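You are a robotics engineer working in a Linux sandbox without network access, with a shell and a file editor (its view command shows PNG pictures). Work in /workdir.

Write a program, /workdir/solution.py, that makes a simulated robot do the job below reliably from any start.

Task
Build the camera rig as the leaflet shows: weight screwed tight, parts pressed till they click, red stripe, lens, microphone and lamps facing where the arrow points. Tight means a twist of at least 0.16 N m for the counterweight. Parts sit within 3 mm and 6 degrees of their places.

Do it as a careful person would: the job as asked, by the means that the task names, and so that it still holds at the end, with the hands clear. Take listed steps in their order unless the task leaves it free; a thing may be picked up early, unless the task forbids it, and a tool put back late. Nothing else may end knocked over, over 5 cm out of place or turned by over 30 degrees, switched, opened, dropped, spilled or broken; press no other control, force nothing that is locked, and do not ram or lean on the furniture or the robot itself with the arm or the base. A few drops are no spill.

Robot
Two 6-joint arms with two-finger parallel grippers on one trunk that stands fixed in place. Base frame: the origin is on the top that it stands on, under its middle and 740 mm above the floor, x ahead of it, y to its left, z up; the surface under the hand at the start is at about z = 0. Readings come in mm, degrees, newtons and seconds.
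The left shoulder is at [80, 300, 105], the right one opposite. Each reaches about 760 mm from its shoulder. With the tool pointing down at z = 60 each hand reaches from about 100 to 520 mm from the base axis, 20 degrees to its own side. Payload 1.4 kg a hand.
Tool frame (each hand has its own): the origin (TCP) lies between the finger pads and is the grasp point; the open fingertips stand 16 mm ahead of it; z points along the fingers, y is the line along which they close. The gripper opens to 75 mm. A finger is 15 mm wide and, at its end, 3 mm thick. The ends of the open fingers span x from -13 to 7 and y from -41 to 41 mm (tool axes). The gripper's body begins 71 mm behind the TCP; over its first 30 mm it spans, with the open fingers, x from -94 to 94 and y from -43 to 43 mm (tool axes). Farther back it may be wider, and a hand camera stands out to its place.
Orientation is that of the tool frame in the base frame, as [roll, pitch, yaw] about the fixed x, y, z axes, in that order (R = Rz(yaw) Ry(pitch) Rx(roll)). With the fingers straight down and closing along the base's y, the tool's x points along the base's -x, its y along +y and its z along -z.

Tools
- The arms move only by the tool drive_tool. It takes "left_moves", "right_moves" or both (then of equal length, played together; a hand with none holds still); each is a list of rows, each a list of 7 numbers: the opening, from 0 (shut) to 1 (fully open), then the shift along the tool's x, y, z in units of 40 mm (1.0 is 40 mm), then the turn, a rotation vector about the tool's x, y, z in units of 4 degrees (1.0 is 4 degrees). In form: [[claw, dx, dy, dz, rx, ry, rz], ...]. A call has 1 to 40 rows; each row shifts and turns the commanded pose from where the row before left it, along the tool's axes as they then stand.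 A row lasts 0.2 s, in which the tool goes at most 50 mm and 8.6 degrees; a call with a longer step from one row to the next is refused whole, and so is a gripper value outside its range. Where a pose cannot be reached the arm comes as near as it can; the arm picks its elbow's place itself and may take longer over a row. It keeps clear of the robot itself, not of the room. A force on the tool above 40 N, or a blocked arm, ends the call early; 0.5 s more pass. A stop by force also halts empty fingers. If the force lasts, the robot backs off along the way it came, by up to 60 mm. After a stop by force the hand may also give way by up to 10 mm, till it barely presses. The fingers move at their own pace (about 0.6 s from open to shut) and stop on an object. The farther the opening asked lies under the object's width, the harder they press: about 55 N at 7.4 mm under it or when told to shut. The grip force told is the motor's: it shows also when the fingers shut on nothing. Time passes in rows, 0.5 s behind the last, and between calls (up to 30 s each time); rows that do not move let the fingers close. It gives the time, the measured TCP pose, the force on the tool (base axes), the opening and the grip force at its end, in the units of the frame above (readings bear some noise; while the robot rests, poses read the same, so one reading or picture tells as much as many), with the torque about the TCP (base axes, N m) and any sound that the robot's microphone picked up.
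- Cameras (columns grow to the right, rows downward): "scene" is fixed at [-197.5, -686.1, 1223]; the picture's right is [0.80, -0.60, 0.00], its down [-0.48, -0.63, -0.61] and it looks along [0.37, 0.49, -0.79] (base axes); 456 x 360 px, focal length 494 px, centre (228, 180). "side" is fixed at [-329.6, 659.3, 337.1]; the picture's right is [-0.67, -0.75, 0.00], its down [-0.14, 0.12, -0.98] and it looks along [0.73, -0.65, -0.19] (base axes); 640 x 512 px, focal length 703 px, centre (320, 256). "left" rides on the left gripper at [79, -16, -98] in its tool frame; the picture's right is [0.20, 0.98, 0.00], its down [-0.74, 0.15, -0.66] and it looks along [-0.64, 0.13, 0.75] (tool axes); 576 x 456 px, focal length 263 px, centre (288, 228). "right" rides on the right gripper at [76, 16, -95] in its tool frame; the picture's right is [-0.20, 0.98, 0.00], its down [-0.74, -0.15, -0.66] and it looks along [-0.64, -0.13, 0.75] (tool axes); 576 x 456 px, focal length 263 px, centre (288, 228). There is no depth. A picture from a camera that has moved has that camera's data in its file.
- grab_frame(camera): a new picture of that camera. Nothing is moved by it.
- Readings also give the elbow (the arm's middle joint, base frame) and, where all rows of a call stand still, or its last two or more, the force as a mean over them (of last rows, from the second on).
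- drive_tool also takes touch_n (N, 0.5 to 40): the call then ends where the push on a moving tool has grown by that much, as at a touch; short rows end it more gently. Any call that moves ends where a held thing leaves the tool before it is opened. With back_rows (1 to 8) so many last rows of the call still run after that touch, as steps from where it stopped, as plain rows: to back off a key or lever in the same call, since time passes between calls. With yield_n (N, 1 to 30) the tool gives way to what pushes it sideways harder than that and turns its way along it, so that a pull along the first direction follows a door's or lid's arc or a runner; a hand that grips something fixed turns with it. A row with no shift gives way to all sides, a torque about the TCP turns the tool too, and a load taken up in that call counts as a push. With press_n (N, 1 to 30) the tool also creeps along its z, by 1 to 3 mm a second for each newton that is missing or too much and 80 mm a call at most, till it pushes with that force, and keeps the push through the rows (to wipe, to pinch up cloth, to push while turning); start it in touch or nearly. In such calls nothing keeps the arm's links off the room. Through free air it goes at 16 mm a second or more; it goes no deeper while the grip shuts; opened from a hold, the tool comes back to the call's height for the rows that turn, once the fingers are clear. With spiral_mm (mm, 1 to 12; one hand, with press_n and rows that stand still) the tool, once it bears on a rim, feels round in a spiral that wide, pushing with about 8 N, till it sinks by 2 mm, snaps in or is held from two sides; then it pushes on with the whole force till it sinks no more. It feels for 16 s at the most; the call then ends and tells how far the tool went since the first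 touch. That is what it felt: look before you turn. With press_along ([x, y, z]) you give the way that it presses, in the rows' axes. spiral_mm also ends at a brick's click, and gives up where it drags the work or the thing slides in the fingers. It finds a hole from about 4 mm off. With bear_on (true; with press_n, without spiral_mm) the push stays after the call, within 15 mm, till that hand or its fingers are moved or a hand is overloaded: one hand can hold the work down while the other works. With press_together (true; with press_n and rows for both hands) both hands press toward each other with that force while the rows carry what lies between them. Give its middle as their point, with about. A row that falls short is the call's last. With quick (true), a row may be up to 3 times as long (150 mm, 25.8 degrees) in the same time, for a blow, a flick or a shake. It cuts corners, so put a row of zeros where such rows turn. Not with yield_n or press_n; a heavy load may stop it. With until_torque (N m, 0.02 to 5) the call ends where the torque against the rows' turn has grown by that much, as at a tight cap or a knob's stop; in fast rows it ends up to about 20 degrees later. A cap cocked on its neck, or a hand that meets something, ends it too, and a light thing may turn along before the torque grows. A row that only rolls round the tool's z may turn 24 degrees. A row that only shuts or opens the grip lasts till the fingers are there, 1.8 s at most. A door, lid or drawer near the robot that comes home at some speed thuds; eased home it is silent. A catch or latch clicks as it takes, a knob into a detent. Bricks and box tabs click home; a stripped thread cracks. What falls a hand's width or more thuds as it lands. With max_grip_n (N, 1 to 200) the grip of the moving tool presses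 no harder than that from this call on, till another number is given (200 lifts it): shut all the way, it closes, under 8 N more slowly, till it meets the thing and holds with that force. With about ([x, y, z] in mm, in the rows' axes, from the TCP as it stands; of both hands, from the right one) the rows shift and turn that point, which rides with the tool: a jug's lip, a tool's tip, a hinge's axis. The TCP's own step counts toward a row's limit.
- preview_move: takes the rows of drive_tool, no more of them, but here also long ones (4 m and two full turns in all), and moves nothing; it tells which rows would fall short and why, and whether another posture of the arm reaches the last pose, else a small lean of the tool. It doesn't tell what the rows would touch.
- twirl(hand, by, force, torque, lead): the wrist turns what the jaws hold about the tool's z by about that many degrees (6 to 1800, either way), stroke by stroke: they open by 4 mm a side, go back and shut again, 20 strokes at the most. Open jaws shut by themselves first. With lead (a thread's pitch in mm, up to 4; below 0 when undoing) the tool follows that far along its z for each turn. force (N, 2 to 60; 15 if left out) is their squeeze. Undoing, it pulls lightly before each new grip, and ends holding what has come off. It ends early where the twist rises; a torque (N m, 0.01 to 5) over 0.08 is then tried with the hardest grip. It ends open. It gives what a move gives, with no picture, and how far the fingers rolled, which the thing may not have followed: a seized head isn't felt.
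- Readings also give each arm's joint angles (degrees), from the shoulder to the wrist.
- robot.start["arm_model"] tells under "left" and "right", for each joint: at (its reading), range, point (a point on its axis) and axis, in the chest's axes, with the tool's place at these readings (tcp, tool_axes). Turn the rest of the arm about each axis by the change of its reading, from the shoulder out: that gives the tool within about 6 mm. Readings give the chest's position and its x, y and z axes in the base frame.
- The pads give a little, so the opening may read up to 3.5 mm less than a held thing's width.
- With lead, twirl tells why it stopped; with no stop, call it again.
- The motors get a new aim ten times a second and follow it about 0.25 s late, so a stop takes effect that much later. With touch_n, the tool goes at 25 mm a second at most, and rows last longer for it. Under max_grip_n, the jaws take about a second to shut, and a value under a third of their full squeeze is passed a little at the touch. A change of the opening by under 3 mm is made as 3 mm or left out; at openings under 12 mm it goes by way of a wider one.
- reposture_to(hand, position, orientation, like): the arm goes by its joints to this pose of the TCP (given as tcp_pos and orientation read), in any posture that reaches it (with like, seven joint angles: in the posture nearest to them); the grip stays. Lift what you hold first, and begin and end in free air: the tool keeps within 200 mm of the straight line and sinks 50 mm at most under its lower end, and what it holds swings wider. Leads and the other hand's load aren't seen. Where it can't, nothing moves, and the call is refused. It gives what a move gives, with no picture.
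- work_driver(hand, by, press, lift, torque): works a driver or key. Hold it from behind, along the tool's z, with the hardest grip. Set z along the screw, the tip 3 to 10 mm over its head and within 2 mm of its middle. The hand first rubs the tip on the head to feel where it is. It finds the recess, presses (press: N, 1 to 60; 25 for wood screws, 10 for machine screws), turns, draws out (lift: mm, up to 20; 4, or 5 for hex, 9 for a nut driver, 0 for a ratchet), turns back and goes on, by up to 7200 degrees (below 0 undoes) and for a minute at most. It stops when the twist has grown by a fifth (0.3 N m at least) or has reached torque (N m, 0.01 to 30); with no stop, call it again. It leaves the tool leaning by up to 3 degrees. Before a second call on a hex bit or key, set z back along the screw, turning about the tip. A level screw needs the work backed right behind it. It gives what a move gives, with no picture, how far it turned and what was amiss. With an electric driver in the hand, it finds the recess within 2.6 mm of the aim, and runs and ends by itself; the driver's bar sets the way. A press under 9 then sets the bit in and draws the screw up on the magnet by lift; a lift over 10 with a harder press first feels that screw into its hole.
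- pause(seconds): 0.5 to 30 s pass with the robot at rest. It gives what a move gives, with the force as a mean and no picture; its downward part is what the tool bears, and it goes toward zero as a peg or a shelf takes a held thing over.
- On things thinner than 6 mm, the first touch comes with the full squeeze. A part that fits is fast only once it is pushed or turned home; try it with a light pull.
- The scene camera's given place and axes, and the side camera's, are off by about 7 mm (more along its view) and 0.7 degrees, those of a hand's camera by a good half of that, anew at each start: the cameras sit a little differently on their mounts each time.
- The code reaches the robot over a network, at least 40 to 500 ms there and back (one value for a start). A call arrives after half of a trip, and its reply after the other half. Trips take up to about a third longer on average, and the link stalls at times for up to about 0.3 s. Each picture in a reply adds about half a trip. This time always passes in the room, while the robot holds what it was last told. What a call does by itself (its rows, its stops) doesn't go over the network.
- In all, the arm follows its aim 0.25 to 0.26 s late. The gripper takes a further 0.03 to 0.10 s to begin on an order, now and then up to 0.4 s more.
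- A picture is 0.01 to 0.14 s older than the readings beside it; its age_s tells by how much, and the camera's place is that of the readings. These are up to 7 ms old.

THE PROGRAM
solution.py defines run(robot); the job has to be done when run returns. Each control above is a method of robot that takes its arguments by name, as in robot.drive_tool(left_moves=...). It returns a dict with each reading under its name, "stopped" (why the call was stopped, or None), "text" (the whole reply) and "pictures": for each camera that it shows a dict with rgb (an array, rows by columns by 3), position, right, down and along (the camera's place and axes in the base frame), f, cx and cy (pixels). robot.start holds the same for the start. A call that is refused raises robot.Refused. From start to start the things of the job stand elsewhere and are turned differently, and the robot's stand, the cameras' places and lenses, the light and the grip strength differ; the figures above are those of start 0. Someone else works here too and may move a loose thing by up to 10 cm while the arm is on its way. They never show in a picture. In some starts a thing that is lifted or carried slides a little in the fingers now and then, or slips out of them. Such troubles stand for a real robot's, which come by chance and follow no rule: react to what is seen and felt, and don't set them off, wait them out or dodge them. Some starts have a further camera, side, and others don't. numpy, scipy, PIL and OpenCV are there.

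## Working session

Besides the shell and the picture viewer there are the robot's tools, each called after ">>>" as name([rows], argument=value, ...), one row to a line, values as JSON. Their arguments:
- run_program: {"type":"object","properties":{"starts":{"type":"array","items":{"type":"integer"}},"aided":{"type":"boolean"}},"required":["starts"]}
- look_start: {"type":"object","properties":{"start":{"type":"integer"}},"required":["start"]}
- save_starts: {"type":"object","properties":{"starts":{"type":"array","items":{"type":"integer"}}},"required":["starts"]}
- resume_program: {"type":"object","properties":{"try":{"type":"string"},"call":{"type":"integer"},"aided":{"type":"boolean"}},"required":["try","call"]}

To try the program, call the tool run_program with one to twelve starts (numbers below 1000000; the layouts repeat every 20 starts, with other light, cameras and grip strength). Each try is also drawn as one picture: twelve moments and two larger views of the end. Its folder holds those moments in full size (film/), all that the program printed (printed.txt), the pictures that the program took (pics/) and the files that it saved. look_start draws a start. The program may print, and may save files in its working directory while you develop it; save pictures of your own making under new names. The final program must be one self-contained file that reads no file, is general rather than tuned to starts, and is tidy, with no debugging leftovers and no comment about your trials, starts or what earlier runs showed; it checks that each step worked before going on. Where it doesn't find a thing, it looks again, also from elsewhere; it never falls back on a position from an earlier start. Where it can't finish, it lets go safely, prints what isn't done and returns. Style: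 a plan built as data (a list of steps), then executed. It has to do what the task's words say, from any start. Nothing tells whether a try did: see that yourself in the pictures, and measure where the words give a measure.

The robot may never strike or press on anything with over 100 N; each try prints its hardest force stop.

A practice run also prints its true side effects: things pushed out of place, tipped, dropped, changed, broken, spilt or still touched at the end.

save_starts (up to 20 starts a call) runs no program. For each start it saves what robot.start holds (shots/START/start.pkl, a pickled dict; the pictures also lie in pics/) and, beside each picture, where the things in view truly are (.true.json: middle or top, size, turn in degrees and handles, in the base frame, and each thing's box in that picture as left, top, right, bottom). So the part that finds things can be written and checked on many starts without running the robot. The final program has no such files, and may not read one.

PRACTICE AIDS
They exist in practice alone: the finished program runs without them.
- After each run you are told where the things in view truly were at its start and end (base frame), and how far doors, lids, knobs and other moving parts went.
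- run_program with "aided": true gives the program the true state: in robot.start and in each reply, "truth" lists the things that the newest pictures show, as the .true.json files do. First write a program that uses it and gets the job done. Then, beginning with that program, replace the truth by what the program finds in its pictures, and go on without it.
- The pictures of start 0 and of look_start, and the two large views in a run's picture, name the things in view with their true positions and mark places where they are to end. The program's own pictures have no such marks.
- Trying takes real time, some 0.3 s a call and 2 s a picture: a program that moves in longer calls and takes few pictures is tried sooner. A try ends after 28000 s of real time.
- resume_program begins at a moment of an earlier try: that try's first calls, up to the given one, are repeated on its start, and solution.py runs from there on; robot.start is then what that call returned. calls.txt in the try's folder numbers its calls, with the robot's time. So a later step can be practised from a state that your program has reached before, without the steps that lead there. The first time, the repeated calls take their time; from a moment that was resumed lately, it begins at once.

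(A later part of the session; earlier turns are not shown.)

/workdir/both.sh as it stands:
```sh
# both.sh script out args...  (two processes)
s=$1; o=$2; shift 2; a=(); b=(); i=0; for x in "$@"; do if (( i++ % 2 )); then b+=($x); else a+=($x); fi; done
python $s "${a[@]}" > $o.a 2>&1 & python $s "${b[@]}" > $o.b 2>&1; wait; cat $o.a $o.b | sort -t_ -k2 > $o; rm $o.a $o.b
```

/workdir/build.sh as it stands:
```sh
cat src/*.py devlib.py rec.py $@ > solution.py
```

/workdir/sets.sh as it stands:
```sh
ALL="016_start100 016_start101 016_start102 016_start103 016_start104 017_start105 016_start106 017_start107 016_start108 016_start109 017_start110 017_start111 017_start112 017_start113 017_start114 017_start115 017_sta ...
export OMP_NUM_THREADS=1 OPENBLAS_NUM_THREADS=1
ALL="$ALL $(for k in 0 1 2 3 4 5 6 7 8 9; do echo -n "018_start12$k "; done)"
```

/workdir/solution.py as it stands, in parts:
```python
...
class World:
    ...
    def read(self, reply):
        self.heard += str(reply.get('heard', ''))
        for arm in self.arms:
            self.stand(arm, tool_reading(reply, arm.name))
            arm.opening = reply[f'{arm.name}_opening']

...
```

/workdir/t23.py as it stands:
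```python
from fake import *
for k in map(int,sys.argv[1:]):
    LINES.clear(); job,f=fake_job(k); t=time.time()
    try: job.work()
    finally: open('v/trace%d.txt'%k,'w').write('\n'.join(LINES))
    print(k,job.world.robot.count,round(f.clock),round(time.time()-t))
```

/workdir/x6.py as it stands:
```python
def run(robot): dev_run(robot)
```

```bash
cd /workdir && . ./sets.sh; set -- $ALL; timeout 560 bash both.sh t52.py o1.txt ${@:1:20}; cut -c1-200 o1.txt
```

```text
Setback: there is no clear way for the left arm.
016_start100 247 clock 642 cpu 23  t  t t tP tpt t tpt t tpt 
016_start101 239 clock 641 cpu 19  t  t t tP tpt t tpt t tH 
016_start102 237 clock 628 cpu 17  t  t t tP tpt t t t tpt 
016_start103 275 clock 712 cpu 55  t  t t tP tpt tpt tptpt t tpt 
016_start104 295 clock 797 cpu 41  t  t tptptpt tP tpt t tpt tH HH tH 
017_start105 212 clock 566 cpu 24  t  t t tP t t t t tH 
016_start106 238 clock 630 cpu 22  t  t t tP t t tptpt t tH 
017_start107 227 clock 601 cpu 16  t  t t tP t t tpt t tH 
016_start108 228 clock 617 cpu 13  t  t t tP tpt t tpt t t 
016_start109 238 clock 644 cpu 27  t  t t tP t t tptpt t tH 
017_start110 238 clock 636 cpu 20  t  t t tP tpt t tpt t tH 
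017_start111 235 clock 621 cpu 18  t  t t tP tpt t t t tpt 
017_start112 250 clock 678 cpu 31  t  t t tP tpt t tpt t tpt 
017_start113 237 clock 632 cpu 18  t  t t tP tpt t tpt t tH 
017_start114 257 clock 702 cpu 26  t  t tpt tP t t tpt tHH tH 
017_start115 248 clock 664 cpu 18  t  t t tP tpt t tpt t tpt 
017_start116 220 clock 601 cpu 12  t  t t tP tpt t t t t 
017_start117 251 clock 658 cpu 20  t  t t tptP t tpt tpt t tH 
017_start118 232 clock 619 cpu 24  t  t t tP t tpt tpt t t 
017_start119 225 clock 601 cpu 16  t  t t tP t t tpt t tH 
```

```bash
cd /workdir && . ./sets.sh; timeout 400 python t23.py 1 2>&1 | tail -5; grep -n -B6 -A3 "SETBACK" v/plan_*.txt | grep -v "^--" | cut -c1-200 | head -30
```

```text
1 320 648 62
v/plan_016_start104.txt-320-  #211 drive r 3  [270.9, -314.01, 117.63] F [0, 0, 0] o 3.6  
v/plan_016_start104.txt-321-     CHECK filter moved [0.0, 0.0, 0.0, 0.0, 0.0, 0.0] est [272.3, -310.1, 85.9, 0.0, 0.0, 90.0]
v/plan_016_start104.txt-322- LEG hand_over filter right grip 0 tilt 8 cost 11.7  #211
v/plan_016_start104.txt-323-  #212 drive r 19  [274.04, -56.79, 420.75] F [0, 0, 0] o 3.6  
v/plan_016_start104.txt-324-  #213 drive l 23  [292.05, 53.55, 430.02] F [0, 0, 0] o 0.0  
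v/plan_016_start104.txt-325-     CHECK filter moved [0.0, 0.0, 0.0, 0.0, 0.0, 0.0] est [295.7, -30.7, 406.8, -85.7, 7.8, 147.7]
v/plan_016_start104.txt:326:SETBACK #213 Miss('there is no clear way for the left arm')
v/plan_016_start104.txt-327-STEP slide first filter #213
v/plan_016_start104.txt-328- LEG hand_over filter right grip 0 tilt 8 cost 11.0  #213
v/plan_016_start104.txt-329-  #214 drive l 23  [235.34, 510.56, 236.26] F [0, 0, 0] o 28.0  
```

```bash
cd /workdir && cat src/h_planning.py src/i_motion.py
```

```text
# ---------------------------------------------------------------- planning moves

HOME = np.array([0, -15, 81, 84, 0, 0], float)
PARKED = np.array([50, -15, 81, 84, 0, 0], float)
MIRROR = np.array([-1, 1, 1, 1, -1, -1])
BACK_OFF = 55.0
LIFT = 25.0
ENOUGH_ROOM = 25.0


def mirrored(arm, q):
    """Joint angles written for the left arm, for either arm."""
    return np.array(q, float) * (1 if arm.side > 0 else MIRROR)


def parked(arm):
    return np.abs(arm.joints() - mirrored(arm, PARKED)).max() < 10


class Setback(Exception):
    """Something went otherwise than planned, and the step is to be taken up afresh."""


class Miss(Setback):
    """A setback that has left everything where it is known to be."""


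class Room:
    """What one arm has to keep clear of, as rounded boxes, above the table."""

    def __init__(self, world, arm, without=(), alone=False):
        """alone is for plans that are carried out when the other arm is parked."""
        self.world, self.arm, self.boxes = world, arm, []
        for body in world.known():
            if body not in without and body.parent is not arm:
                place = body.place()
                for T, low, high, rounding in body.part.boxes:
                    self.add(place @ T, low, high, rounding + (0 if body.part.exact else world.caution))
        self.add(pose(), (-15, -15, 0), (15, 15, 85), 40)
        self.add(pose(100 * EZ, rot(EY, -22)), (-5, -5, 0), (5, 5, 700), 25)
        for other in world.arms:
            self.add(other.base, (-20, -25, -100), (30, 25, 0), 40)
            if other is not arm and alone:
                for ball in other.link_balls(mirrored(other, PARKED))[1:5]:
                    self.add(pose(), ball[:3], ball[:3], ball[3] + 35)
            elif other is not arm:
                self.add_arm(other, other.joints())

    def add_arm(self, arm, q):
        self.add(arm.tool_at(q), (-80, -45, -190), (90, 45, 0), 25)
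        for ball in arm.link_balls(q):
            self.add(pose(), ball[:3], ball[:3], ball[3] + 10)

    def add(self, T, low, high, rounding):
        middle, half = apply(T, np.add(low, high) / 2), np.subtract(high, low) / 2
        reach = np.abs(T[:3, :3]) @ half + rounding + ENOUGH_ROOM
        self.boxes.append([np.float32(v) for v in (middle, T[:3, :3], half, rounding, reach)])

    def gaps(self, balls):
        """The distance from each set of balls to the table and to each box, up to ENOUGH_ROOM."""
        low, high = (balls[..., :3] - balls[..., 3:]).min(1), (balls[..., :3] + balls[..., 3:]).max(1)
        gaps = np.full((1 + len(self.boxes), len(balls)), ENOUGH_ROOM, np.float32)
        gaps[0] = low[:, 2]
        for row, (middle, R, half, rounding, reach) in zip(gaps[1:], self.boxes):
            near = np.flatnonzero(((low < middle + reach) & (high > middle - reach)).all(1))
            if len(near):
                out = np.abs((balls[near, :, :3] - middle).reshape(-1, 3) @ R) - half
                deepest = np.minimum(np.maximum(np.maximum(out[:, 0], out[:, 1]), out[:, 2]), 0)
                np.maximum(out, 0, out=out)
                distance = (np.sqrt(np.einsum('ij,ij->i', out, out)) + deepest).reshape(len(near), -1)
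                row[near] = (distance - balls[near, :, 3]).min(1) - rounding
        return np.minimum(gaps.T, ENOUGH_ROOM)

    def arm_gaps(self, q, balls):
        """The same for the links and these balls on the tool, at each of the joint angles q."""
        return np.minimum(self.gaps(self.arm.link_balls(q)), self.gaps(carried(self.arm.tool_at(q), balls)))

    def arm_clearance(self, q, balls):
        return self.arm_gaps(q, balls).min(1)

    def route(self, goal, balls, searches=((300, 0), (500, 7))):
        """Joint angles to go through, so that the arm and the balls on its tool stay clear.

        If no plain way will do, each of the searches has so many tries and lets the arm come this much closer."""
        arm, start = self.arm, self.arm.joints()
        ends = self.arm_gaps(np.array([start, goal]), balls)
        ends = np.minimum(ends, np.maximum(ends.min(1, keepdims=True), 6))

        def raised(q, share):
            return q + share * (HOME - q) * [0, 1, 1, 1, 1, 0]

        def above(q, height):
            higher = arm.solve(shifted(arm.tool_at(q), height * EZ))
            return higher if arm.margin(higher) > 2 else raised(q, height / 200)

        def exits(q):
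            behind = arm.solve(arm.tool_at(q) @ np.array([pose(-mm * EZ) for mm in (30, 60, 100)]))
            return [above(q, 30), above(q, 80), *behind[arm.margin(behind) > 2]]

        def free(a, b, closer=0):
            q = joint_steps(arm, a, b, 14, 5)
            tips = arm.tool_at(np.r_[[start, goal], q])[:, :3, 3]
            away = np.linalg.norm(tips[2:, None] - tips[:2], axis=2, keepdims=True)
            needed = np.minimum((np.minimum(0.8 * ends, ends - 1) + 0.15 * away).min(1), ENOUGH_ROOM - 5)
            needed -= np.minimum(closer, np.abs(needed) / 2 + 1)
            return outreach(q).min() > 45 and (self.arm_gaps(q, balls) >= needed).all()

        options = [[]] + [[raised((start + goal) / 2, share)] for share in (0.3, 0.6)]
        options += [[above(start, height), above(goal, height)] for height in (50, 100)]
        options += [[raised(start, share), raised(goal, share)] for share in (0.3, 0.6, 1)]
        options += [[above(start, 70), raised(start, share), raised(goal, share), above(goal, 70)] for share in (0.7, 1)]
        for vias in options:
            if all(arm.margin(q) > 0 for q in vias) and all(map(free, [start, *vias], [*vias, goal])):
                return [start, *vias, goal]
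        for tries, closer in searches:
            trees = [[[q]] + [[q, out] for out in exits(q) if free(q, out, closer)] for q in (start, goal)]
            corners = explore(trees, lambda a, b: free(a, b, closer), tries, self.world.chance())
            if corners:
                return corners
        raise Miss(f'there is no clear way for the {arm.name} arm')

    def ways_out(self, tools, balls, rises):
        """How an open hand best leaves the tool poses: two poses on its way, and the least room along it.

        It backs off along its fingers or, where rises allows it, goes straight up."""
        arm, poses, rooms = self.arm, [], []
        for way, allowed in ((-tools[:, :3, 2], True), (np.broadcast_to(EZ, (len(tools), 3)), rises)):
            stages = np.array([tools, tools])
            stages[..., :3, 3] += np.array([20, BACK_OFF])[:, None, None] * way
            stages = arm.eased(stages)
            q = arm.solve(stages)
            lean = np.degrees(np.arccos(np.minimum((stages[0, :, :3, 1] * tools[:, :3, 1]).sum(1), 1)))
            room = np.where((arm.margin(q).min(0) > 0) & (lean < 12) & allowed, ENOUGH_ROOM, -np.inf)
            if rooms:
                room[rooms[0] > 12] = -np.inf
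            for stage, allowance in zip(q, (2, 6)):
                live = np.flatnonzero(room > 0)
                room[live] = np.minimum(room[live], self.arm_clearance(stage[live], balls) - allowance - lean[live] / 4)
            poses.append(stages)
            rooms.append(room)
        return np.where((rooms[0] >= rooms[1])[:, None, None], *poses), np.maximum(*rooms)

    def ill_luck(self, tools):
        """A cost for tool poses like those at which this arm has had a setback."""
        costs = np.zeros(len(tools))
        for T in (T for arm, T in self.world.mishaps if arm is self.arm):
            alike = (tools[:, :3, :3] * T[:3, :3]).sum((1, 2)) > 1 + 2 * np.cos(np.radians(29))
            costs += 2.5 * (alike & (np.linalg.norm(tools[:, :3, 3] - T[:3, 3], axis=1) < 100))
        return costs

    def grasp_costs(self, part, places, depth, wanted=True, skew=0):
        """For each place of a part and each grasp: the cost of taking it there, and in which of its like poses.

        depth is how far it has to go straight up. skew is a turn of the tool that the part is left to follow."""
        arm = self.arm
        tools = places[:, None, None] @ part.symmetries[:, None] @ (part.grasps @ pose(R=rot(EX, skew)))
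        costs = np.full(tools.shape[:3], np.inf)
        possible = np.broadcast_to(wanted, costs.shape) & (tools[..., 2, 2] < 0.3)
        for grip in dict.fromkeys(part.grips):
            index = np.nonzero(possible & [grip is other for other in part.grips])
            q = arm.solve(np.array([tools[index], pose((depth + 1) * EZ) @ tools[index]]))
            margin, balls = arm.margin(q).min(0), arm.hand_balls(grip.opening(0))
            room = np.where(margin > 0, ENOUGH_ROOM, 0)
            room[room > 1] = self.arm_clearance(q[0, room > 1], balls)
            if (room > 1).any():
                index, margin, q, room = tuple(i[room > 1] for i in index), margin[room > 1], q[0, room > 1], room[room > 1]
                rises = part.rises[index[2]] & (places[index[0], 2, 2] > 0.97)
                lifted = arm.solve(arm.eased(pose((depth + LIFT) * EZ) @ tools[index]))
                room = np.min([room, self.ways_out(tools[index], balls, rises)[1],
                               np.where(arm.margin(lifted) > 0, self.arm_clearance(lifted, balls) - 2, 0)], 0)
                strain = 6 / (margin + 3) + 6 / (np.abs(room) + 2) + 8 / (q[:, 2] + 1) + abs(skew) / 6
                costs[index] = np.where(room > 1, strain + self.ill_luck(tools[index]), np.inf)
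        return costs.min(1), costs.argmin(1)


def explore(trees, free, tries, chance):
    """Grows two trees of ways through joint angles, from a start and from a goal. Returns a way between them, or None."""
    ends = np.array([tree[0][0] for tree in trees])
    low = np.maximum(np.minimum(ends.min(0) - (25, 0, 0, 0, 20, 30), (90, -35, 45, 45, 0, 90)), JOINT_RANGES[:, 0] + 4)
    high = np.minimum(np.maximum(ends.max(0) + (25, 0, 0, 0, 20, 30), (-90, 5, 100, 95, 0, -90)), JOINT_RANGES[:, 1] - 4)

    def distance(a, b):
        return norm((a - b) * (1, 1, 1, 0.6, 0.5, 0.3))

    for k in range(tries):
        own, other, aim = trees[k % 2], trees[1 - k % 2], chance.uniform(low, high)
        way = min(own, key=lambda way: distance(way[-1], aim))
        q = way[-1] + (aim - way[-1]) * min(1, chance.uniform(5, 45) / distance(way[-1], aim))
        if free(way[-1], q):
            own.append(way + [q])
            back = min(other, key=lambda way: distance(way[-1], q))
            if free(q, back[-1]):
                rest, corners = (own[-1] + back[::-1])[::-1 if k % 2 else 1], []
                while len(rest) > 1:
                    corners.append(rest[0])
                    rest = rest[next((j for j in range(len(rest) - 1, 1, -1) if free(rest[0], rest[j])), 1):]
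                return corners + rest
    return None


def joint_steps(arm, start, goal, mm, degrees):
    """Joint angles from start (left out) to goal, in steps of the tool no longer than given."""
    shares = np.linspace(0, 1, 25)
    tools = arm.tool_at(start + shares[:, None] * (goal - start))
    steps = np.array([gap(a, b) for a, b in zip(tools, tools[1:])]) / (mm, degrees)
    effort = np.r_[0, np.cumsum(steps.max(1) + 1e-6)]
    marks = np.linspace(0, effort[-1], int(np.ceil(effort[-1])) + 1)[1:]
    return start + np.interp(marks, effort, shares)[:, None] * (goal - start)


# ---------------------------------------------------------------- moving the hands


class Hands:
    """Moves the tools to true poses, always from where they were last read."""

    def __init__(self, robot, world):
        self.robot, self.world = robot, world

    def rows(self, arm, steps, **options):
        """Plays steps of the tool (mm and radians, in its own axes), in as many calls as it takes."""
        rows = [[float(v) for v in (arm.claw / FULL_OPENING, *(step[:3] / 40), *(np.degrees(step[3:]) / 4))]
                for step in steps]
        for k in range(0, len(rows), 40):
            reply = self.robot.drive_tool(**{f'{arm.name}_moves': rows[k:k + 40]}, **options)
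            self.world.read(reply)
            self.notice_mishaps(reply)
            if reply['stopped'] or 'out of reach' in reply['text']:
                break
        return reply

    def notice_mishaps(self, reply):
        for body in self.world.known():
            if body.held and body.parent.claw == 0 and body.parent.opening < min(0.4 * body.parent.grip.width, 3):
                self.world.doubt(body)
                body.T = body.parent = None
                raise Setback(f'the {body.name} slipped out of the fingers')
        if 'pop' in str(reply.get('heard', '')):
            raise Setback('a part was heard coming off')

    def steer(self, arm, readings, **options):
        aims = [arm.reading]
        for aim in readings:
            start, count = aims[-1], int(1 + max(np.divide(gap(aims[-1], aim), (45, 8.2))))
            aims += [between(start, aim, (k + 1) / count) for k in range(count)]
        return self.rows(arm, list(map(difference, aims, aims[1:])), **options)

    def drive(self, arm, poses, **options):
        return self.steer(arm, arm.readings_for(np.array(poses)), **options)

    def line(self, arm, goal, mm=12.0):
        """Goes straight to a pose. If the other arm is in the way with nothing in its hand, that is parked."""
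        start = arm.place()
        distance, angle = gap(start, goal)
        count = int(min(40, 1 + max(distance / mm, angle / 4)))
        reply = self.drive(arm, [between(start, goal, (k + 1) / count) for k in range(count)])
        other = self.world.other(arm)
        if 'other arm' in reply['text'] and not self.world.held_by(other) and not parked(other):
            self.park(other)
            self.line(arm, goal, mm)

    def shift(self, arm, by, mm=4.0):
        self.line(arm, shifted(arm.place(), by), mm)

    def settle(self, arm, goal, mm=0.8, tries=5, point=(0, 0, 0)):
        """Creeps up on a pose until a point on the tool reads right; in height it may be three times as far off."""
        for attempt in range(tries):
            off = apply(goal, point) - apply(arm.place(), point)
            if norm(off * (1, 1, 0.33)) < mm and gap(arm.place(), goal)[1] < 1 + mm / 2:
                return
            self.line(arm, between(arm.place(), goal, 0.6 if attempt and norm(off) < 3 else 1), 4)

    def grip(self, arm, opening, **options):
        arm.claw = opening
        return self.rows(arm, [np.zeros(6)], **options)

    def push(self, arm, point, newtons, mm, enough=lambda: False):
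        """Takes a point on the tool straight down, by mm at most, until it bears with a force or enough(); eases off.

        The force is told from how far the soft joints trail their aim. What they give aside is made up for."""
        start = arm.place()
        down = difference(*arm.readings_for(np.array([start, shifted(start, -EZ)])))
        give = difference(arm.reading, arm.lead(-EZ, point))

        def sinking(T):
            return (point - apply(T @ inv(start), point))[2]

        softness, sent, drift = sinking(nudged(start, give)), np.zeros(6), np.zeros(6)
        aimed = sunk = load = 0.0
        while load < newtons and sunk < mm and not enough():
            aimed += 3
            aim = aimed * down + max(load - 2, 0) * (give - softness * down) + drift
            if self.rows(arm, [(aim - sent) / 2] * 2)['stopped']:
                return
            sent, sunk = aim, sinking(arm.place())
            load = (aimed - sunk) / softness
            drift += 0.6 * difference(arm.place(), shifted(start, -sunk * EZ))
            drift /= max(1, norm(drift / spread(5, 3)))
        if load > 3:
            self.rows(arm, [((sunk - 0.15 * load) * down - sent) / 4] * 4)

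    def feel_round(self, arm):
        """Lets the held thing feel for its hole from the rim."""
        along = [float(v) for v in arm.place()[:3, :3].T @ -EZ]
        if not self.rows(arm, np.zeros((6, 6)), press_n=8, press_along=along, spiral_mm=7)['stopped']:
            self.shift(arm, 3 * EZ)

    def burden(self, arm, swing=0.0):
        """Balls that fill the hand and what it holds, which may swing this far, in the tool's frame."""
        held, balls = self.world.held_by(arm), arm.hand_balls(max(arm.opening, arm.claw))
        return np.r_[balls, carried(held.T, held.part.balls) + (0, 0, 0, swing)] if held else balls

    def follow(self, arm, corners):
        """Goes through joint angles, slowing at each corner."""
        path = []
        for a, b in zip(corners, corners[1:]):
            steps = joint_steps(arm, a, b, 28, 7)
            path += [(2 * a + steps[0]) / 3, *steps[:-1], (2 * b + np.r_[[a], steps][-2]) / 3, b]
        if self.steer(arm, arm.readings_at(np.array(path), 2))['stopped']:
            self.grip(arm, arm.claw)
            raise Setback(f'the {arm.name} arm was stopped on its way')

    def travel(self, arm, goal):
        """Takes the arm to joint angles by a clear way."""
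        self.world.goals[arm] = arm.tool_at(goal)
        for _ in range(3):
            self.follow(arm, Room(self.world, arm).route(goal, self.burden(arm)))
            distance, angle = gap(arm.place(), arm.tool_at(goal))
            if distance < 15 and angle < 4:
                return
        raise Miss(f'the {arm.name} arm did not get where it was sent')

    def rise(self, arm):
        """Takes a low hand straight up, if there is room for that."""
        tool = arm.place()
        if tool[2, 3] < 150:
            q = arm.solve(arm.eased(np.array([shifted(tool, z * EZ) for z in np.linspace(0, 160 - tool[2, 3], 8)])))
            gaps = Room(self.world, arm).arm_gaps(q, self.burden(arm))
            if arm.margin(q[1:]).min() > 0 and (gaps > np.minimum(gaps[0] - 1, 5)).all():
                self.steer(arm, arm.readings_at(q[1:], 1))

    def park(self, arm):
        if not parked(arm):
            self.travel(arm, mirrored(arm, PARKED))

    def make_way(self, arm):
        self.park(self.world.other(arm))
```

```bash
cd /workdir && cp -r src src_v7 && bash build.sh x6.py && python -c "import ast;ast.parse(open('solution.py').read())"
```

```text
(no output)
```

>>> run_program(starts=[165,166,168,169,171,162,163,152,158], aided=true)

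```text
start 165: the program ran to its end; ended at 1041 s after 538 calls; force stops 0; side effects: none; picture: runs/021_start165/film.png
truly, at the start (base frame, mm): rig foot middle [319.0, 13.0, 28.0], turned -90.0 degrees; lamp filter middle [275.0, -277.0, 49.0], turned -90.0 degrees; lamp filter middle [325.0, -277.0, 49.0], turned -90.0 degrees; counterweight middle [190.0, -137.0, 22.0], turned 107.0 degrees; column middle [268.0, 153.0, 65.0], turned -90.0 degrees; cross rail middle [466.0, 13.0, 24.0], turned -90.0 degrees; camera middle [256.0, 241.0, 47.0], turned -42.0 degrees; microphone middle [418.0, 339.0, 33.0], turned -112.0 degrees; video lamp middle [430.0, -222.0, 58.0], turned -26.0 degrees; video lamp middle [484.0, -319.0, 58.0], turned -127.0 degrees; filter stand middle [300.0, -277.0, 18.0], turned -90.0 degrees; green napkin middle [434.0, -478.0, 20.0], its own corners [[363.0, -566.0, 6.0], [509.0, -558.0, 6.0], [512.0, -422.0, 7.0], [354.0, -428.0, 5.0]], 27% lying open; camera rig leaflet middle [623.0, 260.0, 133.0], turned -90.0 degrees; napkin tub middle [433.0, -545.0, 30.0], turned -90.0 degrees; towel tub middle [433.0, 575.0, 30.0], turned -90.0 degrees; blue tea towel middle [437.0, 577.0, 20.0], its own corners [[512.0, 485.0, 12.0], [474.0, 681.0, 5.0], [358.0, 675.0, 22.0], [354.0, 484.0, 44.0]], 25% lying open
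truly, at the end (base frame, mm): rig foot middle [320.0, 14.0, 28.0], turned -91.0 degrees; lamp filter middle [300.0, 130.0, 222.0], turned -92.0 degrees; lamp filter middle [299.0, -101.0, 222.0], turned -90.0 degrees; counterweight middle [382.0, 13.0, 43.0], turned -109.0 degrees; column middle [305.0, 14.0, 82.0], turned 180.0 degrees; cross rail middle [305.0, 14.0, 141.0], turned -90.0 degrees; camera middle [286.0, 14.0, 180.0], turned -90.0 degrees; microphone middle [298.0, 14.0, 232.0], turned -91.0 degrees; video lamp middle [305.0, -101.0, 191.0], turned -90.0 degrees; video lamp middle [306.0, 129.0, 191.0], turned -92.0 degrees; green napkin middle [434.0, -478.0, 20.0], its own corners [[363.0, -566.0, 6.0], [509.0, -558.0, 6.0], [512.0, -422.0, 7.0], [354.0, -428.0, 5.0]], 27% lying open; napkin tub middle [433.0, -545.0, 30.0], turned -90.0 degrees; filter stand middle [300.0, -277.0, 18.0], turned -90.0 degrees; red napkin middle [433.0, -611.0, 20.0], its own corners [[355.0, -664.0, 23.0], [513.0, -670.0, 7.0], [512.0, -547.0, 5.0], [358.0, -548.0, 10.0]], 24% lying open; towel tub middle [433.0, 575.0, 30.0], turned -90.0 degrees; blue tea towel middle [437.0, 577.0, 20.0], its own corners [[512.0, 485.0, 12.0], [474.0, 681.0, 5.0], [358.0, 675.0, 22.0], [354.0, 484.0, 44.0]], 25% lying open
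Setback: the camera is not where it was.
calls 538 cpu 118 wall 1229

start 166: the program ran to its end; ended at 1466 s after 664 calls; force stops 1, the hardest at 40 N; side effects: none; picture: runs/021_start166/film.png
truly, at the start (base frame, mm): rig foot middle [320.0, 70.0, 28.0], turned -90.0 degrees; lamp filter middle [275.0, -220.0, 49.0], turned -90.0 degrees; lamp filter middle [325.0, -220.0, 49.0], turned -90.0 degrees; counterweight middle [193.0, -94.0, 23.0], turned -29.0 degrees; column middle [270.0, 210.0, 65.0], turned -90.0 degrees; cross rail middle [456.0, 117.0, 24.0], turned -88.0 degrees; camera middle [269.0, 319.0, 47.0], turned -28.0 degrees; microphone middle [402.0, 322.0, 33.0], turned 180.0 degrees; video lamp middle [596.0, -272.0, 14.0], turned 84.0 degrees; video lamp middle [400.0, -261.0, 58.0], turned -128.0 degrees; filter stand middle [300.0, -220.0, 18.0], turned -90.0 degrees; green napkin middle [434.0, -428.0, 20.0], its own corners [[363.0, -516.0, 6.0], [509.0, -508.0, 6.0], [512.0, -372.0, 7.0], [354.0, -378.0, 5.0]], 27% lying open; camera rig leaflet middle [632.0, 304.0, 133.0], turned -89.0 degrees; napkin tub middle [433.0, -495.0, 30.0], turned -90.0 degrees; prep board middle [355.0, 71.0, 5.0], turned -90.0 degrees; red napkin middle [433.0, -561.0, 20.0], its own corners [[355.0, -614.0, 23.0], [513.0, -620.0, 7.0], [512.0, -497.0, 5.0], [358.0, -498.0, 10.0]], 24% lying open
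truly, at the end (base frame, mm): rig foot middle [320.0, 70.0, 28.0], turned -90.0 degrees; lamp filter middle [294.0, 184.0, 222.0], turned 92.0 degrees; lamp filter middle [305.0, -44.0, 222.0], turned -87.0 degrees; counterweight middle [382.0, 70.0, 43.0], turned 63.0 degrees; column middle [305.0, 70.0, 82.0], turned -90.0 degrees; cross rail middle [305.0, 70.0, 141.0], turned -87.0 degrees; camera middle [286.0, 69.0, 180.0], turned -87.0 degrees; microphone middle [298.0, 70.0, 232.0], turned -87.0 degrees; video lamp middle [300.0, 185.0, 191.0], turned -88.0 degrees; video lamp middle [311.0, -45.0, 191.0], turned -87.0 degrees; napkin tub middle [433.0, -495.0, 30.0], turned -90.0 degrees; red napkin middle [433.0, -561.0, 20.0], its own corners [[355.0, -614.0, 23.0], [513.0, -620.0, 7.0], [512.0, -497.0, 5.0], [358.0, -498.0, 10.0]], 24% lying open; green napkin middle [434.0, -428.0, 20.0], its own corners [[363.0, -516.0, 6.0], [509.0, -508.0, 6.0], [512.0, -372.0, 7.0], [354.0, -378.0, 5.0]], 27% lying open; towel tub middle [433.0, 625.0, 30.0], turned -90.0 degrees; blue tea towel middle [437.0, 627.0, 20.0], its own corners [[512.0, 535.0, 12.0], [474.0, 731.0, 5.0], [358.0, 725.0, 22.0], [354.0, 534.0, 44.0]], 25% lying open; filter stand middle [301.0, -220.0, 18.0], turned -90.0 degrees
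Setback: the weight is not where it was.
Setback: the weight did not go over its stud.
calls 664 cpu 175 wall 1542

start 168: the program ran to its end; ended at 1108 s after 465 calls; force stops 0; side effects: none; picture: runs/021_start168/film.png
truly, at the start (base frame, mm): rig foot middle [318.0, 130.0, 28.0], turned -90.0 degrees; lamp filter middle [273.0, -160.0, 49.0], turned -90.0 degrees; lamp filter middle [323.0, -160.0, 49.0], turned -90.0 degrees; counterweight middle [268.0, -20.0, 26.0], turned -90.0 degrees; column middle [268.0, 270.0, 65.0], turned -90.0 degrees; cross rail middle [455.0, 166.0, 24.0], turned 86.0 degrees; camera middle [256.0, 402.0, 47.0], turned 156.0 degrees; microphone middle [401.0, 408.0, 33.0], turned 56.0 degrees; video lamp middle [432.0, -120.0, 58.0], turned -111.0 degrees; video lamp middle [456.0, -232.0, 58.0], turned 65.0 degrees; green napkin middle [434.0, -378.0, 20.0], its own corners [[363.0, -466.0, 6.0], [509.0, -458.0, 6.0], [512.0, -322.0, 7.0], [354.0, -328.0, 5.0]], 27% lying open; napkin tub middle [433.0, -445.0, 30.0], turned -90.0 degrees; filter stand middle [298.0, -160.0, 18.0], turned -90.0 degrees; prep board middle [353.0, 130.0, 5.0], turned -90.0 degrees; camera rig leaflet middle [631.0, 365.0, 133.0], turned -91.0 degrees; red napkin middle [433.0, -511.0, 20.0], its own corners [[355.0, -564.0, 23.0], [513.0, -570.0, 7.0], [512.0, -447.0, 5.0], [358.0, -448.0, 10.0]], 24% lying open
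truly, at the end (base frame, mm): rig foot middle [319.0, 130.0, 28.0], turned -90.0 degrees; lamp filter middle [299.0, 17.0, 223.0], turned -90.0 degrees; lamp filter middle [301.0, 245.0, 223.0], turned -90.0 degrees; counterweight middle [381.0, 130.0, 43.0], turned -64.0 degrees; column middle [304.0, 130.0, 82.0], turned -91.0 degrees; cross rail middle [304.0, 130.0, 141.0], turned -90.0 degrees; camera middle [285.0, 130.0, 180.0], turned -90.0 degrees; microphone middle [297.0, 130.0, 232.0], turned -90.0 degrees; video lamp middle [305.0, 16.0, 192.0], turned -90.0 degrees; video lamp middle [305.0, 245.0, 192.0], turned -90.0 degrees; red napkin middle [433.0, -511.0, 20.0], its own corners [[355.0, -564.0, 23.0], [513.0, -570.0, 7.0], [512.0, -447.0, 5.0], [358.0, -448.0, 10.0]], 24% lying open; napkin tub middle [433.0, -445.0, 30.0], turned -90.0 degrees; green napkin middle [434.0, -378.0, 20.0], its own corners [[363.0, -466.0, 6.0], [509.0, -458.0, 6.0], [512.0, -322.0, 7.0], [354.0, -328.0, 5.0]], 27% lying open; towel tub middle [433.0, 675.0, 30.0], turned -90.0 degrees; blue tea towel middle [437.0, 677.0, 20.0], its own corners [[512.0, 585.0, 12.0], [474.0, 781.0, 5.0], [358.0, 775.0, 22.0], [354.0, 584.0, 44.0]], 25% lying open; filter stand middle [298.0, -160.0, 18.0], turned -90.0 degrees
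calls 465 cpu 98 wall 1259

start 169: the program ran to its end; ended at 1202 s after 606 calls; force stops 0; side effects: none; picture: runs/021_start169/film.png
truly, at the start (base frame, mm): rig foot middle [318.0, 30.0, 28.0], turned -90.0 degrees; lamp filter middle [273.0, -260.0, 49.0], turned -90.0 degrees; lamp filter middle [323.0, -260.0, 49.0], turned -90.0 degrees; counterweight middle [210.0, -127.0, 26.0], turned -79.0 degrees; column middle [268.0, 170.0, 65.0], turned -90.0 degrees; cross rail middle [400.0, -90.0, 24.0], turned 4.0 degrees; camera middle [274.0, 298.0, 47.0], turned -84.0 degrees; microphone middle [375.0, 285.0, 33.0], turned -139.0 degrees; video lamp middle [544.0, -349.0, 14.0], turned 29.0 degrees; video lamp middle [404.0, -252.0, 58.0], turned -177.0 degrees; filter stand middle [298.0, -260.0, 18.0], turned -90.0 degrees; green napkin middle [434.0, -478.0, 20.0], its own corners [[363.0, -566.0, 6.0], [509.0, -558.0, 6.0], [512.0, -422.0, 7.0], [354.0, -428.0, 5.0]], 27% lying open; camera rig leaflet middle [623.0, 260.0, 133.0], turned -90.0 degrees; napkin tub middle [433.0, -545.0, 30.0], turned -90.0 degrees; prep board middle [353.0, 30.0, 5.0], turned -90.0 degrees; towel tub middle [433.0, 575.0, 30.0], turned -90.0 degrees
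truly, at the end (base frame, mm): rig foot middle [318.0, 30.0, 28.0], turned -90.0 degrees; lamp filter middle [297.0, 144.0, 223.0], turned 91.0 degrees; lamp filter middle [299.0, -83.0, 223.0], turned -90.0 degrees; counterweight middle [380.0, 30.0, 43.0], turned -130.0 degrees; column middle [303.0, 30.0, 82.0], turned -179.0 degrees; cross rail middle [303.0, 30.0, 141.0], turned -89.0 degrees; camera middle [284.0, 29.0, 180.0], turned -89.0 degrees; microphone middle [296.0, 30.0, 232.0], turned -89.0 degrees; video lamp middle [302.0, 145.0, 192.0], turned -89.0 degrees; video lamp middle [306.0, -84.0, 192.0], turned -90.0 degrees; green napkin middle [434.0, -478.0, 20.0], its own corners [[363.0, -566.0, 6.0], [509.0, -558.0, 6.0], [512.0, -422.0, 7.0], [354.0, -428.0, 5.0]], 27% lying open; napkin tub middle [433.0, -545.0, 30.0], turned -90.0 degrees; blue tea towel middle [437.0, 577.0, 20.0], its own corners [[512.0, 485.0, 12.0], [474.0, 681.0, 5.0], [358.0, 675.0, 22.0], [354.0, 484.0, 44.0]], 25% lying open; towel tub middle [433.0, 575.0, 30.0], turned -90.0 degrees; red napkin middle [433.0, -611.0, 20.0], its own corners [[355.0, -664.0, 23.0], [513.0, -670.0, 7.0], [512.0, -547.0, 5.0], [358.0, -548.0, 10.0]], 24% lying open; filter stand middle [298.0, -260.0, 18.0], turned -90.0 degrees
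Setback: the weight is not where it was.
calls 606 cpu 147 wall 1398

start 171: the program ran to its end; ended at 946 s after 487 calls; force stops 0; side effects: none; picture: runs/021_start171/film.png
truly, at the start (base frame, mm): rig foot middle [318.0, -70.0, 28.0], turned -90.0 degrees; lamp filter middle [273.0, -360.0, 49.0], turned -90.0 degrees; lamp filter middle [323.0, -360.0, 49.0], turned -90.0 degrees; counterweight middle [196.0, -205.0, 24.0], turned -164.0 degrees; column middle [268.0, 70.0, 65.0], turned -90.0 degrees; cross rail middle [465.0, -70.0, 24.0], turned -90.0 degrees; camera middle [213.0, 181.0, 47.0], turned 148.0 degrees; microphone middle [428.0, 257.0, 33.0], turned -68.0 degrees; video lamp middle [499.0, -371.0, 58.0], turned -97.0 degrees; video lamp middle [440.0, -329.0, 58.0], turned -92.0 degrees; filter stand middle [298.0, -360.0, 18.0], turned -90.0 degrees; towel tub middle [433.0, 475.0, 30.0], turned -90.0 degrees; blue tea towel middle [437.0, 477.0, 20.0], its own corners [[512.0, 385.0, 12.0], [474.0, 581.0, 5.0], [358.0, 575.0, 22.0], [354.0, 384.0, 44.0]], 25% lying open; prep board middle [353.0, -70.0, 5.0], turned -90.0 degrees; orange t-shirt middle [641.0, -225.0, 40.0], its own corners (two of the hem, then the upper outer ends) [[661.0, -175.0, 5.0], [657.0, -240.0, 6.0], [662.0, -310.0, 5.0], [600.0, -159.0, 5.0]], the middle of its top edge [649.0, -277.0, 52.0], 17% lying open; camera rig leaflet middle [629.0, 147.0, 133.0], turned -91.0 degrees
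truly, at the end (base frame, mm): rig foot middle [319.0, -70.0, 28.0], turned -90.0 degrees; lamp filter middle [300.0, 45.0, 222.0], turned 88.0 degrees; lamp filter middle [296.0, -184.0, 222.0], turned -90.0 degrees; counterweight middle [381.0, -70.0, 43.0], turned -15.0 degrees; column middle [304.0, -70.0, 82.0], turned -179.0 degrees; cross rail middle [304.0, -70.0, 141.0], turned -91.0 degrees; camera middle [285.0, -69.0, 180.0], turned -91.0 degrees; microphone middle [297.0, -70.0, 232.0], turned -90.0 degrees; video lamp middle [306.0, 45.0, 191.0], turned -92.0 degrees; video lamp middle [302.0, -185.0, 191.0], turned -90.0 degrees; filter stand middle [299.0, -360.0, 18.0], turned -90.0 degrees; blue tea towel middle [437.0, 477.0, 20.0], its own corners [[512.0, 385.0, 12.0], [474.0, 581.0, 5.0], [358.0, 575.0, 22.0], [354.0, 384.0, 44.0]], 25% lying open; towel tub middle [433.0, 475.0, 30.0], turned -90.0 degrees; green napkin middle [434.0, -578.0, 20.0], its own corners [[363.0, -666.0, 6.0], [509.0, -658.0, 6.0], [512.0, -522.0, 7.0], [354.0, -528.0, 5.0]], 27% lying open; napkin tub middle [433.0, -645.0, 30.0], turned -90.0 degrees; red napkin middle [433.0, -711.0, 20.0], its own corners [[355.0, -764.0, 23.0], [513.0, -770.0, 7.0], [512.0, -647.0, 5.0], [358.0, -648.0, 10.0]], 24% lying open
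calls 487 cpu 108 wall 1186

start 162: the program ran to its end; ended at 967 s after 504 calls; force stops 0; side effects: none; picture: runs/021_start162/film.png
truly, at the start (base frame, mm): rig foot middle [322.0, -54.0, 28.0], turned -89.0 degrees; lamp filter middle [280.0, -345.0, 49.0], turned -89.0 degrees; lamp filter middle [330.0, -344.0, 49.0], turned -89.0 degrees; counterweight middle [248.0, -234.0, 26.0], turned -117.0 degrees; column middle [270.0, 85.0, 65.0], turned -89.0 degrees; cross rail middle [469.0, -53.0, 24.0], turned -89.0 degrees; camera middle [223.0, 190.0, 47.0], turned 145.0 degrees; microphone middle [467.0, 249.0, 33.0], turned 26.0 degrees; video lamp middle [387.0, -346.0, 58.0], turned -71.0 degrees; video lamp middle [506.0, -303.0, 58.0], turned -74.0 degrees; filter stand middle [305.0, -344.0, 18.0], turned -89.0 degrees; towel tub middle [433.0, 475.0, 30.0], turned -90.0 degrees; blue tea towel middle [437.0, 477.0, 20.0], its own corners [[512.0, 385.0, 12.0], [474.0, 581.0, 5.0], [358.0, 575.0, 22.0], [354.0, 384.0, 44.0]], 25% lying open; camera rig leaflet middle [623.0, 160.0, 133.0], turned -90.0 degrees; orange t-shirt middle [641.0, -225.0, 40.0], its own corners (two of the hem, then the upper outer ends) [[661.0, -175.0, 5.0], [657.0, -240.0, 6.0], [662.0, -310.0, 5.0], [600.0, -159.0, 5.0]], the middle of its top edge [649.0, -277.0, 52.0], 17% lying open; prep board middle [357.0, -54.0, 5.0], turned -89.0 degrees
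truly, at the end (base frame, mm): rig foot middle [322.0, -54.0, 28.0], turned -89.0 degrees; lamp filter middle [303.0, 60.0, 222.0], turned 90.0 degrees; lamp filter middle [301.0, -168.0, 223.0], turned -91.0 degrees; counterweight middle [384.0, -53.0, 43.0], turned -165.0 degrees; column middle [307.0, -54.0, 82.0], turned -89.0 degrees; cross rail middle [307.0, -54.0, 141.0], turned -91.0 degrees; camera middle [288.0, -54.0, 180.0], turned -91.0 degrees; microphone middle [300.0, -54.0, 232.0], turned -91.0 degrees; video lamp middle [306.0, -169.0, 192.0], turned -91.0 degrees; video lamp middle [310.0, 60.0, 191.0], turned -90.0 degrees; filter stand middle [306.0, -344.0, 18.0], turned -89.0 degrees; blue tea towel middle [437.0, 477.0, 20.0], its own corners [[512.0, 385.0, 12.0], [474.0, 581.0, 5.0], [358.0, 575.0, 22.0], [354.0, 384.0, 44.0]], 25% lying open; towel tub middle [433.0, 475.0, 30.0], turned -90.0 degrees; green napkin middle [434.0, -578.0, 20.0], its own corners [[363.0, -666.0, 6.0], [509.0, -658.0, 6.0], [512.0, -522.0, 7.0], [354.0, -528.0, 5.0]], 27% lying open; napkin tub middle [433.0, -645.0, 30.0], turned -90.0 degrees; red napkin middle [433.0, -711.0, 20.0], its own corners [[355.0, -764.0, 23.0], [513.0, -770.0, 7.0], [512.0, -647.0, 5.0], [358.0, -648.0, 10.0]], 24% lying open
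calls 504 cpu 110 wall 1169

start 163: the program ran to its end; ended at 1277 s after 638 calls; force stops 0; side effects: none; picture: runs/021_start163/film.png
truly, at the start (base frame, mm): rig foot middle [325.0, -51.0, 28.0], turned -84.0 degrees; lamp filter middle [273.0, -360.0, 49.0], turned -90.0 degrees; lamp filter middle [323.0, -360.0, 49.0], turned -90.0 degrees; counterweight middle [296.0, -246.0, 26.0], turned -95.0 degrees; column middle [268.0, 70.0, 65.0], turned -90.0 degrees; cross rail middle [453.0, 121.0, 24.0], turned -91.0 degrees; camera middle [217.0, 178.0, 47.0], turned 18.0 degrees; microphone middle [373.0, 268.0, 33.0], turned -136.0 degrees; video lamp middle [522.0, -306.0, 54.0], turned 38.0 degrees; video lamp middle [561.0, -383.0, 49.0], turned 155.0 degrees; filter stand middle [298.0, -360.0, 18.0], turned -90.0 degrees; towel tub middle [433.0, 475.0, 30.0], turned -90.0 degrees; blue tea towel middle [437.0, 477.0, 20.0], its own corners [[512.0, 385.0, 12.0], [474.0, 581.0, 5.0], [358.0, 575.0, 22.0], [354.0, 384.0, 44.0]], 25% lying open; camera rig leaflet middle [627.0, 169.0, 133.0], turned -91.0 degrees; prep board middle [353.0, -70.0, 5.0], turned -90.0 degrees; orange t-shirt middle [642.0, -225.0, 40.0], its own corners (two of the hem, then the upper outer ends) [[663.0, -174.0, 5.0], [659.0, -240.0, 6.0], [664.0, -309.0, 5.0], [600.0, -158.0, 5.0]], the middle of its top edge [650.0, -280.0, 46.0], 17% lying open
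truly, at the end (base frame, mm): rig foot middle [325.0, -51.0, 28.0], turned -84.0 degrees; lamp filter middle [290.0, 61.0, 222.0], turned -83.0 degrees; lamp filter middle [319.0, -167.0, 223.0], turned -83.0 degrees; counterweight middle [387.0, -44.0, 43.0], turned -52.0 degrees; column middle [311.0, -53.0, 82.0], turned -172.0 degrees; cross rail middle [311.0, -53.0, 141.0], turned -83.0 degrees; camera middle [292.0, -55.0, 180.0], turned -84.0 degrees; microphone middle [304.0, -53.0, 232.0], turned -83.0 degrees; video lamp middle [325.0, -167.0, 192.0], turned -83.0 degrees; video lamp middle [297.0, 62.0, 191.0], turned -83.0 degrees; filter stand middle [298.0, -360.0, 18.0], turned -89.0 degrees; green napkin middle [434.0, -578.0, 20.0], its own corners [[363.0, -666.0, 6.0], [509.0, -658.0, 6.0], [512.0, -522.0, 7.0], [354.0, -528.0, 5.0]], 27% lying open; blue tea towel middle [437.0, 477.0, 20.0], its own corners [[512.0, 385.0, 12.0], [474.0, 581.0, 5.0], [358.0, 575.0, 22.0], [354.0, 384.0, 44.0]], 25% lying open; towel tub middle [433.0, 475.0, 30.0], turned -90.0 degrees; napkin tub middle [433.0, -645.0, 30.0], turned -90.0 degrees; red napkin middle [433.0, -711.0, 20.0], its own corners [[355.0, -764.0, 23.0], [513.0, -770.0, 7.0], [512.0, -647.0, 5.0], [358.0, -648.0, 10.0]], 24% lying open
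Setback: the fingers shut to 0.0 mm on the lamp.
calls 638 cpu 154 wall 1469

start 152: the program ran to its end; ended at 1099 s after 510 calls; force stops 0; side effects: none; picture: runs/021_start152/film.png
truly, at the start (base frame, mm): rig foot middle [318.0, -70.0, 28.0], turned -90.0 degrees; lamp filter middle [273.0, -360.0, 49.0], turned -90.0 degrees; lamp filter middle [323.0, -360.0, 49.0], turned -90.0 degrees; counterweight middle [252.0, -211.0, 26.0], turned -32.0 degrees; column middle [268.0, 70.0, 65.0], turned -90.0 degrees; cross rail middle [465.0, -70.0, 24.0], turned -90.0 degrees; camera middle [195.0, 196.0, 47.0], turned -98.0 degrees; microphone middle [393.0, 237.0, 33.0], turned -175.0 degrees; video lamp middle [488.0, -331.0, 58.0], turned 176.0 degrees; video lamp middle [602.0, -403.0, 14.0], turned -103.0 degrees; filter stand middle [298.0, -360.0, 18.0], turned -90.0 degrees; towel tub middle [433.0, 475.0, 30.0], turned -90.0 degrees; blue tea towel middle [437.0, 477.0, 20.0], its own corners [[512.0, 385.0, 12.0], [474.0, 581.0, 5.0], [358.0, 575.0, 22.0], [354.0, 384.0, 44.0]], 25% lying open; prep board middle [353.0, -70.0, 5.0], turned -90.0 degrees; camera rig leaflet middle [634.0, 164.0, 133.0], turned -91.0 degrees; orange t-shirt middle [641.0, -224.0, 40.0], its own corners (two of the hem, then the upper outer ends) [[662.0, -174.0, 5.0], [657.0, -239.0, 6.0], [662.0, -309.0, 5.0], [600.0, -157.0, 5.0]], the middle of its top edge [649.0, -279.0, 46.0], 17% lying open
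truly, at the end (base frame, mm): rig foot middle [319.0, -70.0, 28.0], turned -90.0 degrees; lamp filter middle [299.0, 44.0, 223.0], turned 91.0 degrees; lamp filter middle [297.0, -185.0, 222.0], turned -89.0 degrees; counterweight middle [381.0, -70.0, 43.0], turned -87.0 degrees; column middle [304.0, -70.0, 82.0], turned -178.0 degrees; cross rail middle [304.0, -70.0, 141.0], turned -90.0 degrees; camera middle [285.0, -70.0, 180.0], turned -90.0 degrees; microphone middle [297.0, -70.0, 232.0], turned -90.0 degrees; video lamp middle [303.0, -185.0, 191.0], turned -89.0 degrees; video lamp middle [305.0, 45.0, 192.0], turned -89.0 degrees; filter stand middle [299.0, -360.0, 18.0], turned -90.0 degrees; blue tea towel middle [437.0, 477.0, 20.0], its own corners [[512.0, 385.0, 12.0], [474.0, 581.0, 5.0], [358.0, 575.0, 22.0], [354.0, 384.0, 44.0]], 25% lying open; towel tub middle [433.0, 475.0, 30.0], turned -90.0 degrees; green napkin middle [434.0, -578.0, 20.0], its own corners [[363.0, -666.0, 6.0], [509.0, -658.0, 6.0], [512.0, -522.0, 7.0], [354.0, -528.0, 5.0]], 27% lying open; napkin tub middle [433.0, -645.0, 30.0], turned -90.0 degrees; red napkin middle [433.0, -711.0, 20.0], its own corners [[355.0, -764.0, 23.0], [513.0, -770.0, 7.0], [512.0, -647.0, 5.0], [358.0, -648.0, 10.0]], 24% lying open
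calls 510 cpu 122 wall 1245

start 158: the program ran to its end; ended at 1175 s after 577 calls; force stops 0; side effects: none; picture: runs/021_start158/film.png
truly, at the start (base frame, mm): rig foot middle [325.0, -168.0, 28.0], turned -90.0 degrees; lamp filter middle [279.0, -457.0, 49.0], turned -90.0 degrees; lamp filter middle [329.0, -458.0, 49.0], turned -90.0 degrees; counterweight middle [242.0, -311.0, 26.0], turned 28.0 degrees; column middle [275.0, -27.0, 65.0], turned -90.0 degrees; cross rail middle [472.0, -168.0, 24.0], turned -90.0 degrees; camera middle [220.0, 67.0, 47.0], turned -14.0 degrees; microphone middle [344.0, 87.0, 33.0], turned -117.0 degrees; video lamp middle [396.0, -516.0, 58.0], turned 75.0 degrees; video lamp middle [596.0, -511.0, 35.0], turned -59.0 degrees; blue tea towel middle [437.0, 377.0, 20.0], its own corners [[512.0, 285.0, 12.0], [474.0, 481.0, 5.0], [358.0, 475.0, 22.0], [354.0, 284.0, 44.0]], 25% lying open; towel tub middle [433.0, 375.0, 30.0], turned -90.0 degrees; filter stand middle [304.0, -458.0, 18.0], turned -90.0 degrees; green napkin middle [434.0, -678.0, 20.0], its own corners [[363.0, -766.0, 6.0], [509.0, -758.0, 6.0], [512.0, -622.0, 7.0], [354.0, -628.0, 5.0]], 27% lying open; camera rig leaflet middle [632.0, 55.0, 133.0], turned -90.0 degrees; napkin tub middle [433.0, -745.0, 30.0], turned -90.0 degrees
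truly, at the end (base frame, mm): rig foot middle [325.0, -167.0, 28.0], turned -90.0 degrees; lamp filter middle [307.0, -282.0, 223.0], turned -90.0 degrees; lamp filter middle [302.0, -52.0, 222.0], turned -90.0 degrees; counterweight middle [387.0, -167.0, 43.0], turned -15.0 degrees; column middle [310.0, -167.0, 82.0], turned -178.0 degrees; cross rail middle [310.0, -167.0, 141.0], turned -89.0 degrees; camera middle [291.0, -167.0, 180.0], turned -90.0 degrees; microphone middle [303.0, -167.0, 232.0], turned -89.0 degrees; video lamp middle [313.0, -282.0, 192.0], turned -90.0 degrees; video lamp middle [309.0, -52.0, 191.0], turned -90.0 degrees; filter stand middle [304.0, -458.0, 18.0], turned -90.0 degrees; blue tea towel middle [437.0, 377.0, 20.0], its own corners [[512.0, 285.0, 12.0], [474.0, 481.0, 5.0], [358.0, 475.0, 22.0], [354.0, 284.0, 44.0]], 25% lying open; towel tub middle [433.0, 375.0, 30.0], turned -90.0 degrees; green napkin middle [434.0, -678.0, 20.0], its own corners [[363.0, -766.0, 6.0], [509.0, -758.0, 6.0], [512.0, -622.0, 7.0], [354.0, -628.0, 5.0]], 27% lying open; napkin tub middle [433.0, -745.0, 30.0], turned -90.0 degrees; red napkin middle [433.0, -811.0, 20.0], its own corners [[355.0, -864.0, 23.0], [513.0, -870.0, 7.0], [512.0, -747.0, 5.0], [358.0, -748.0, 10.0]], 24% lying open
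Setback: the camera did not click.
calls 577 cpu 131 wall 1310
```

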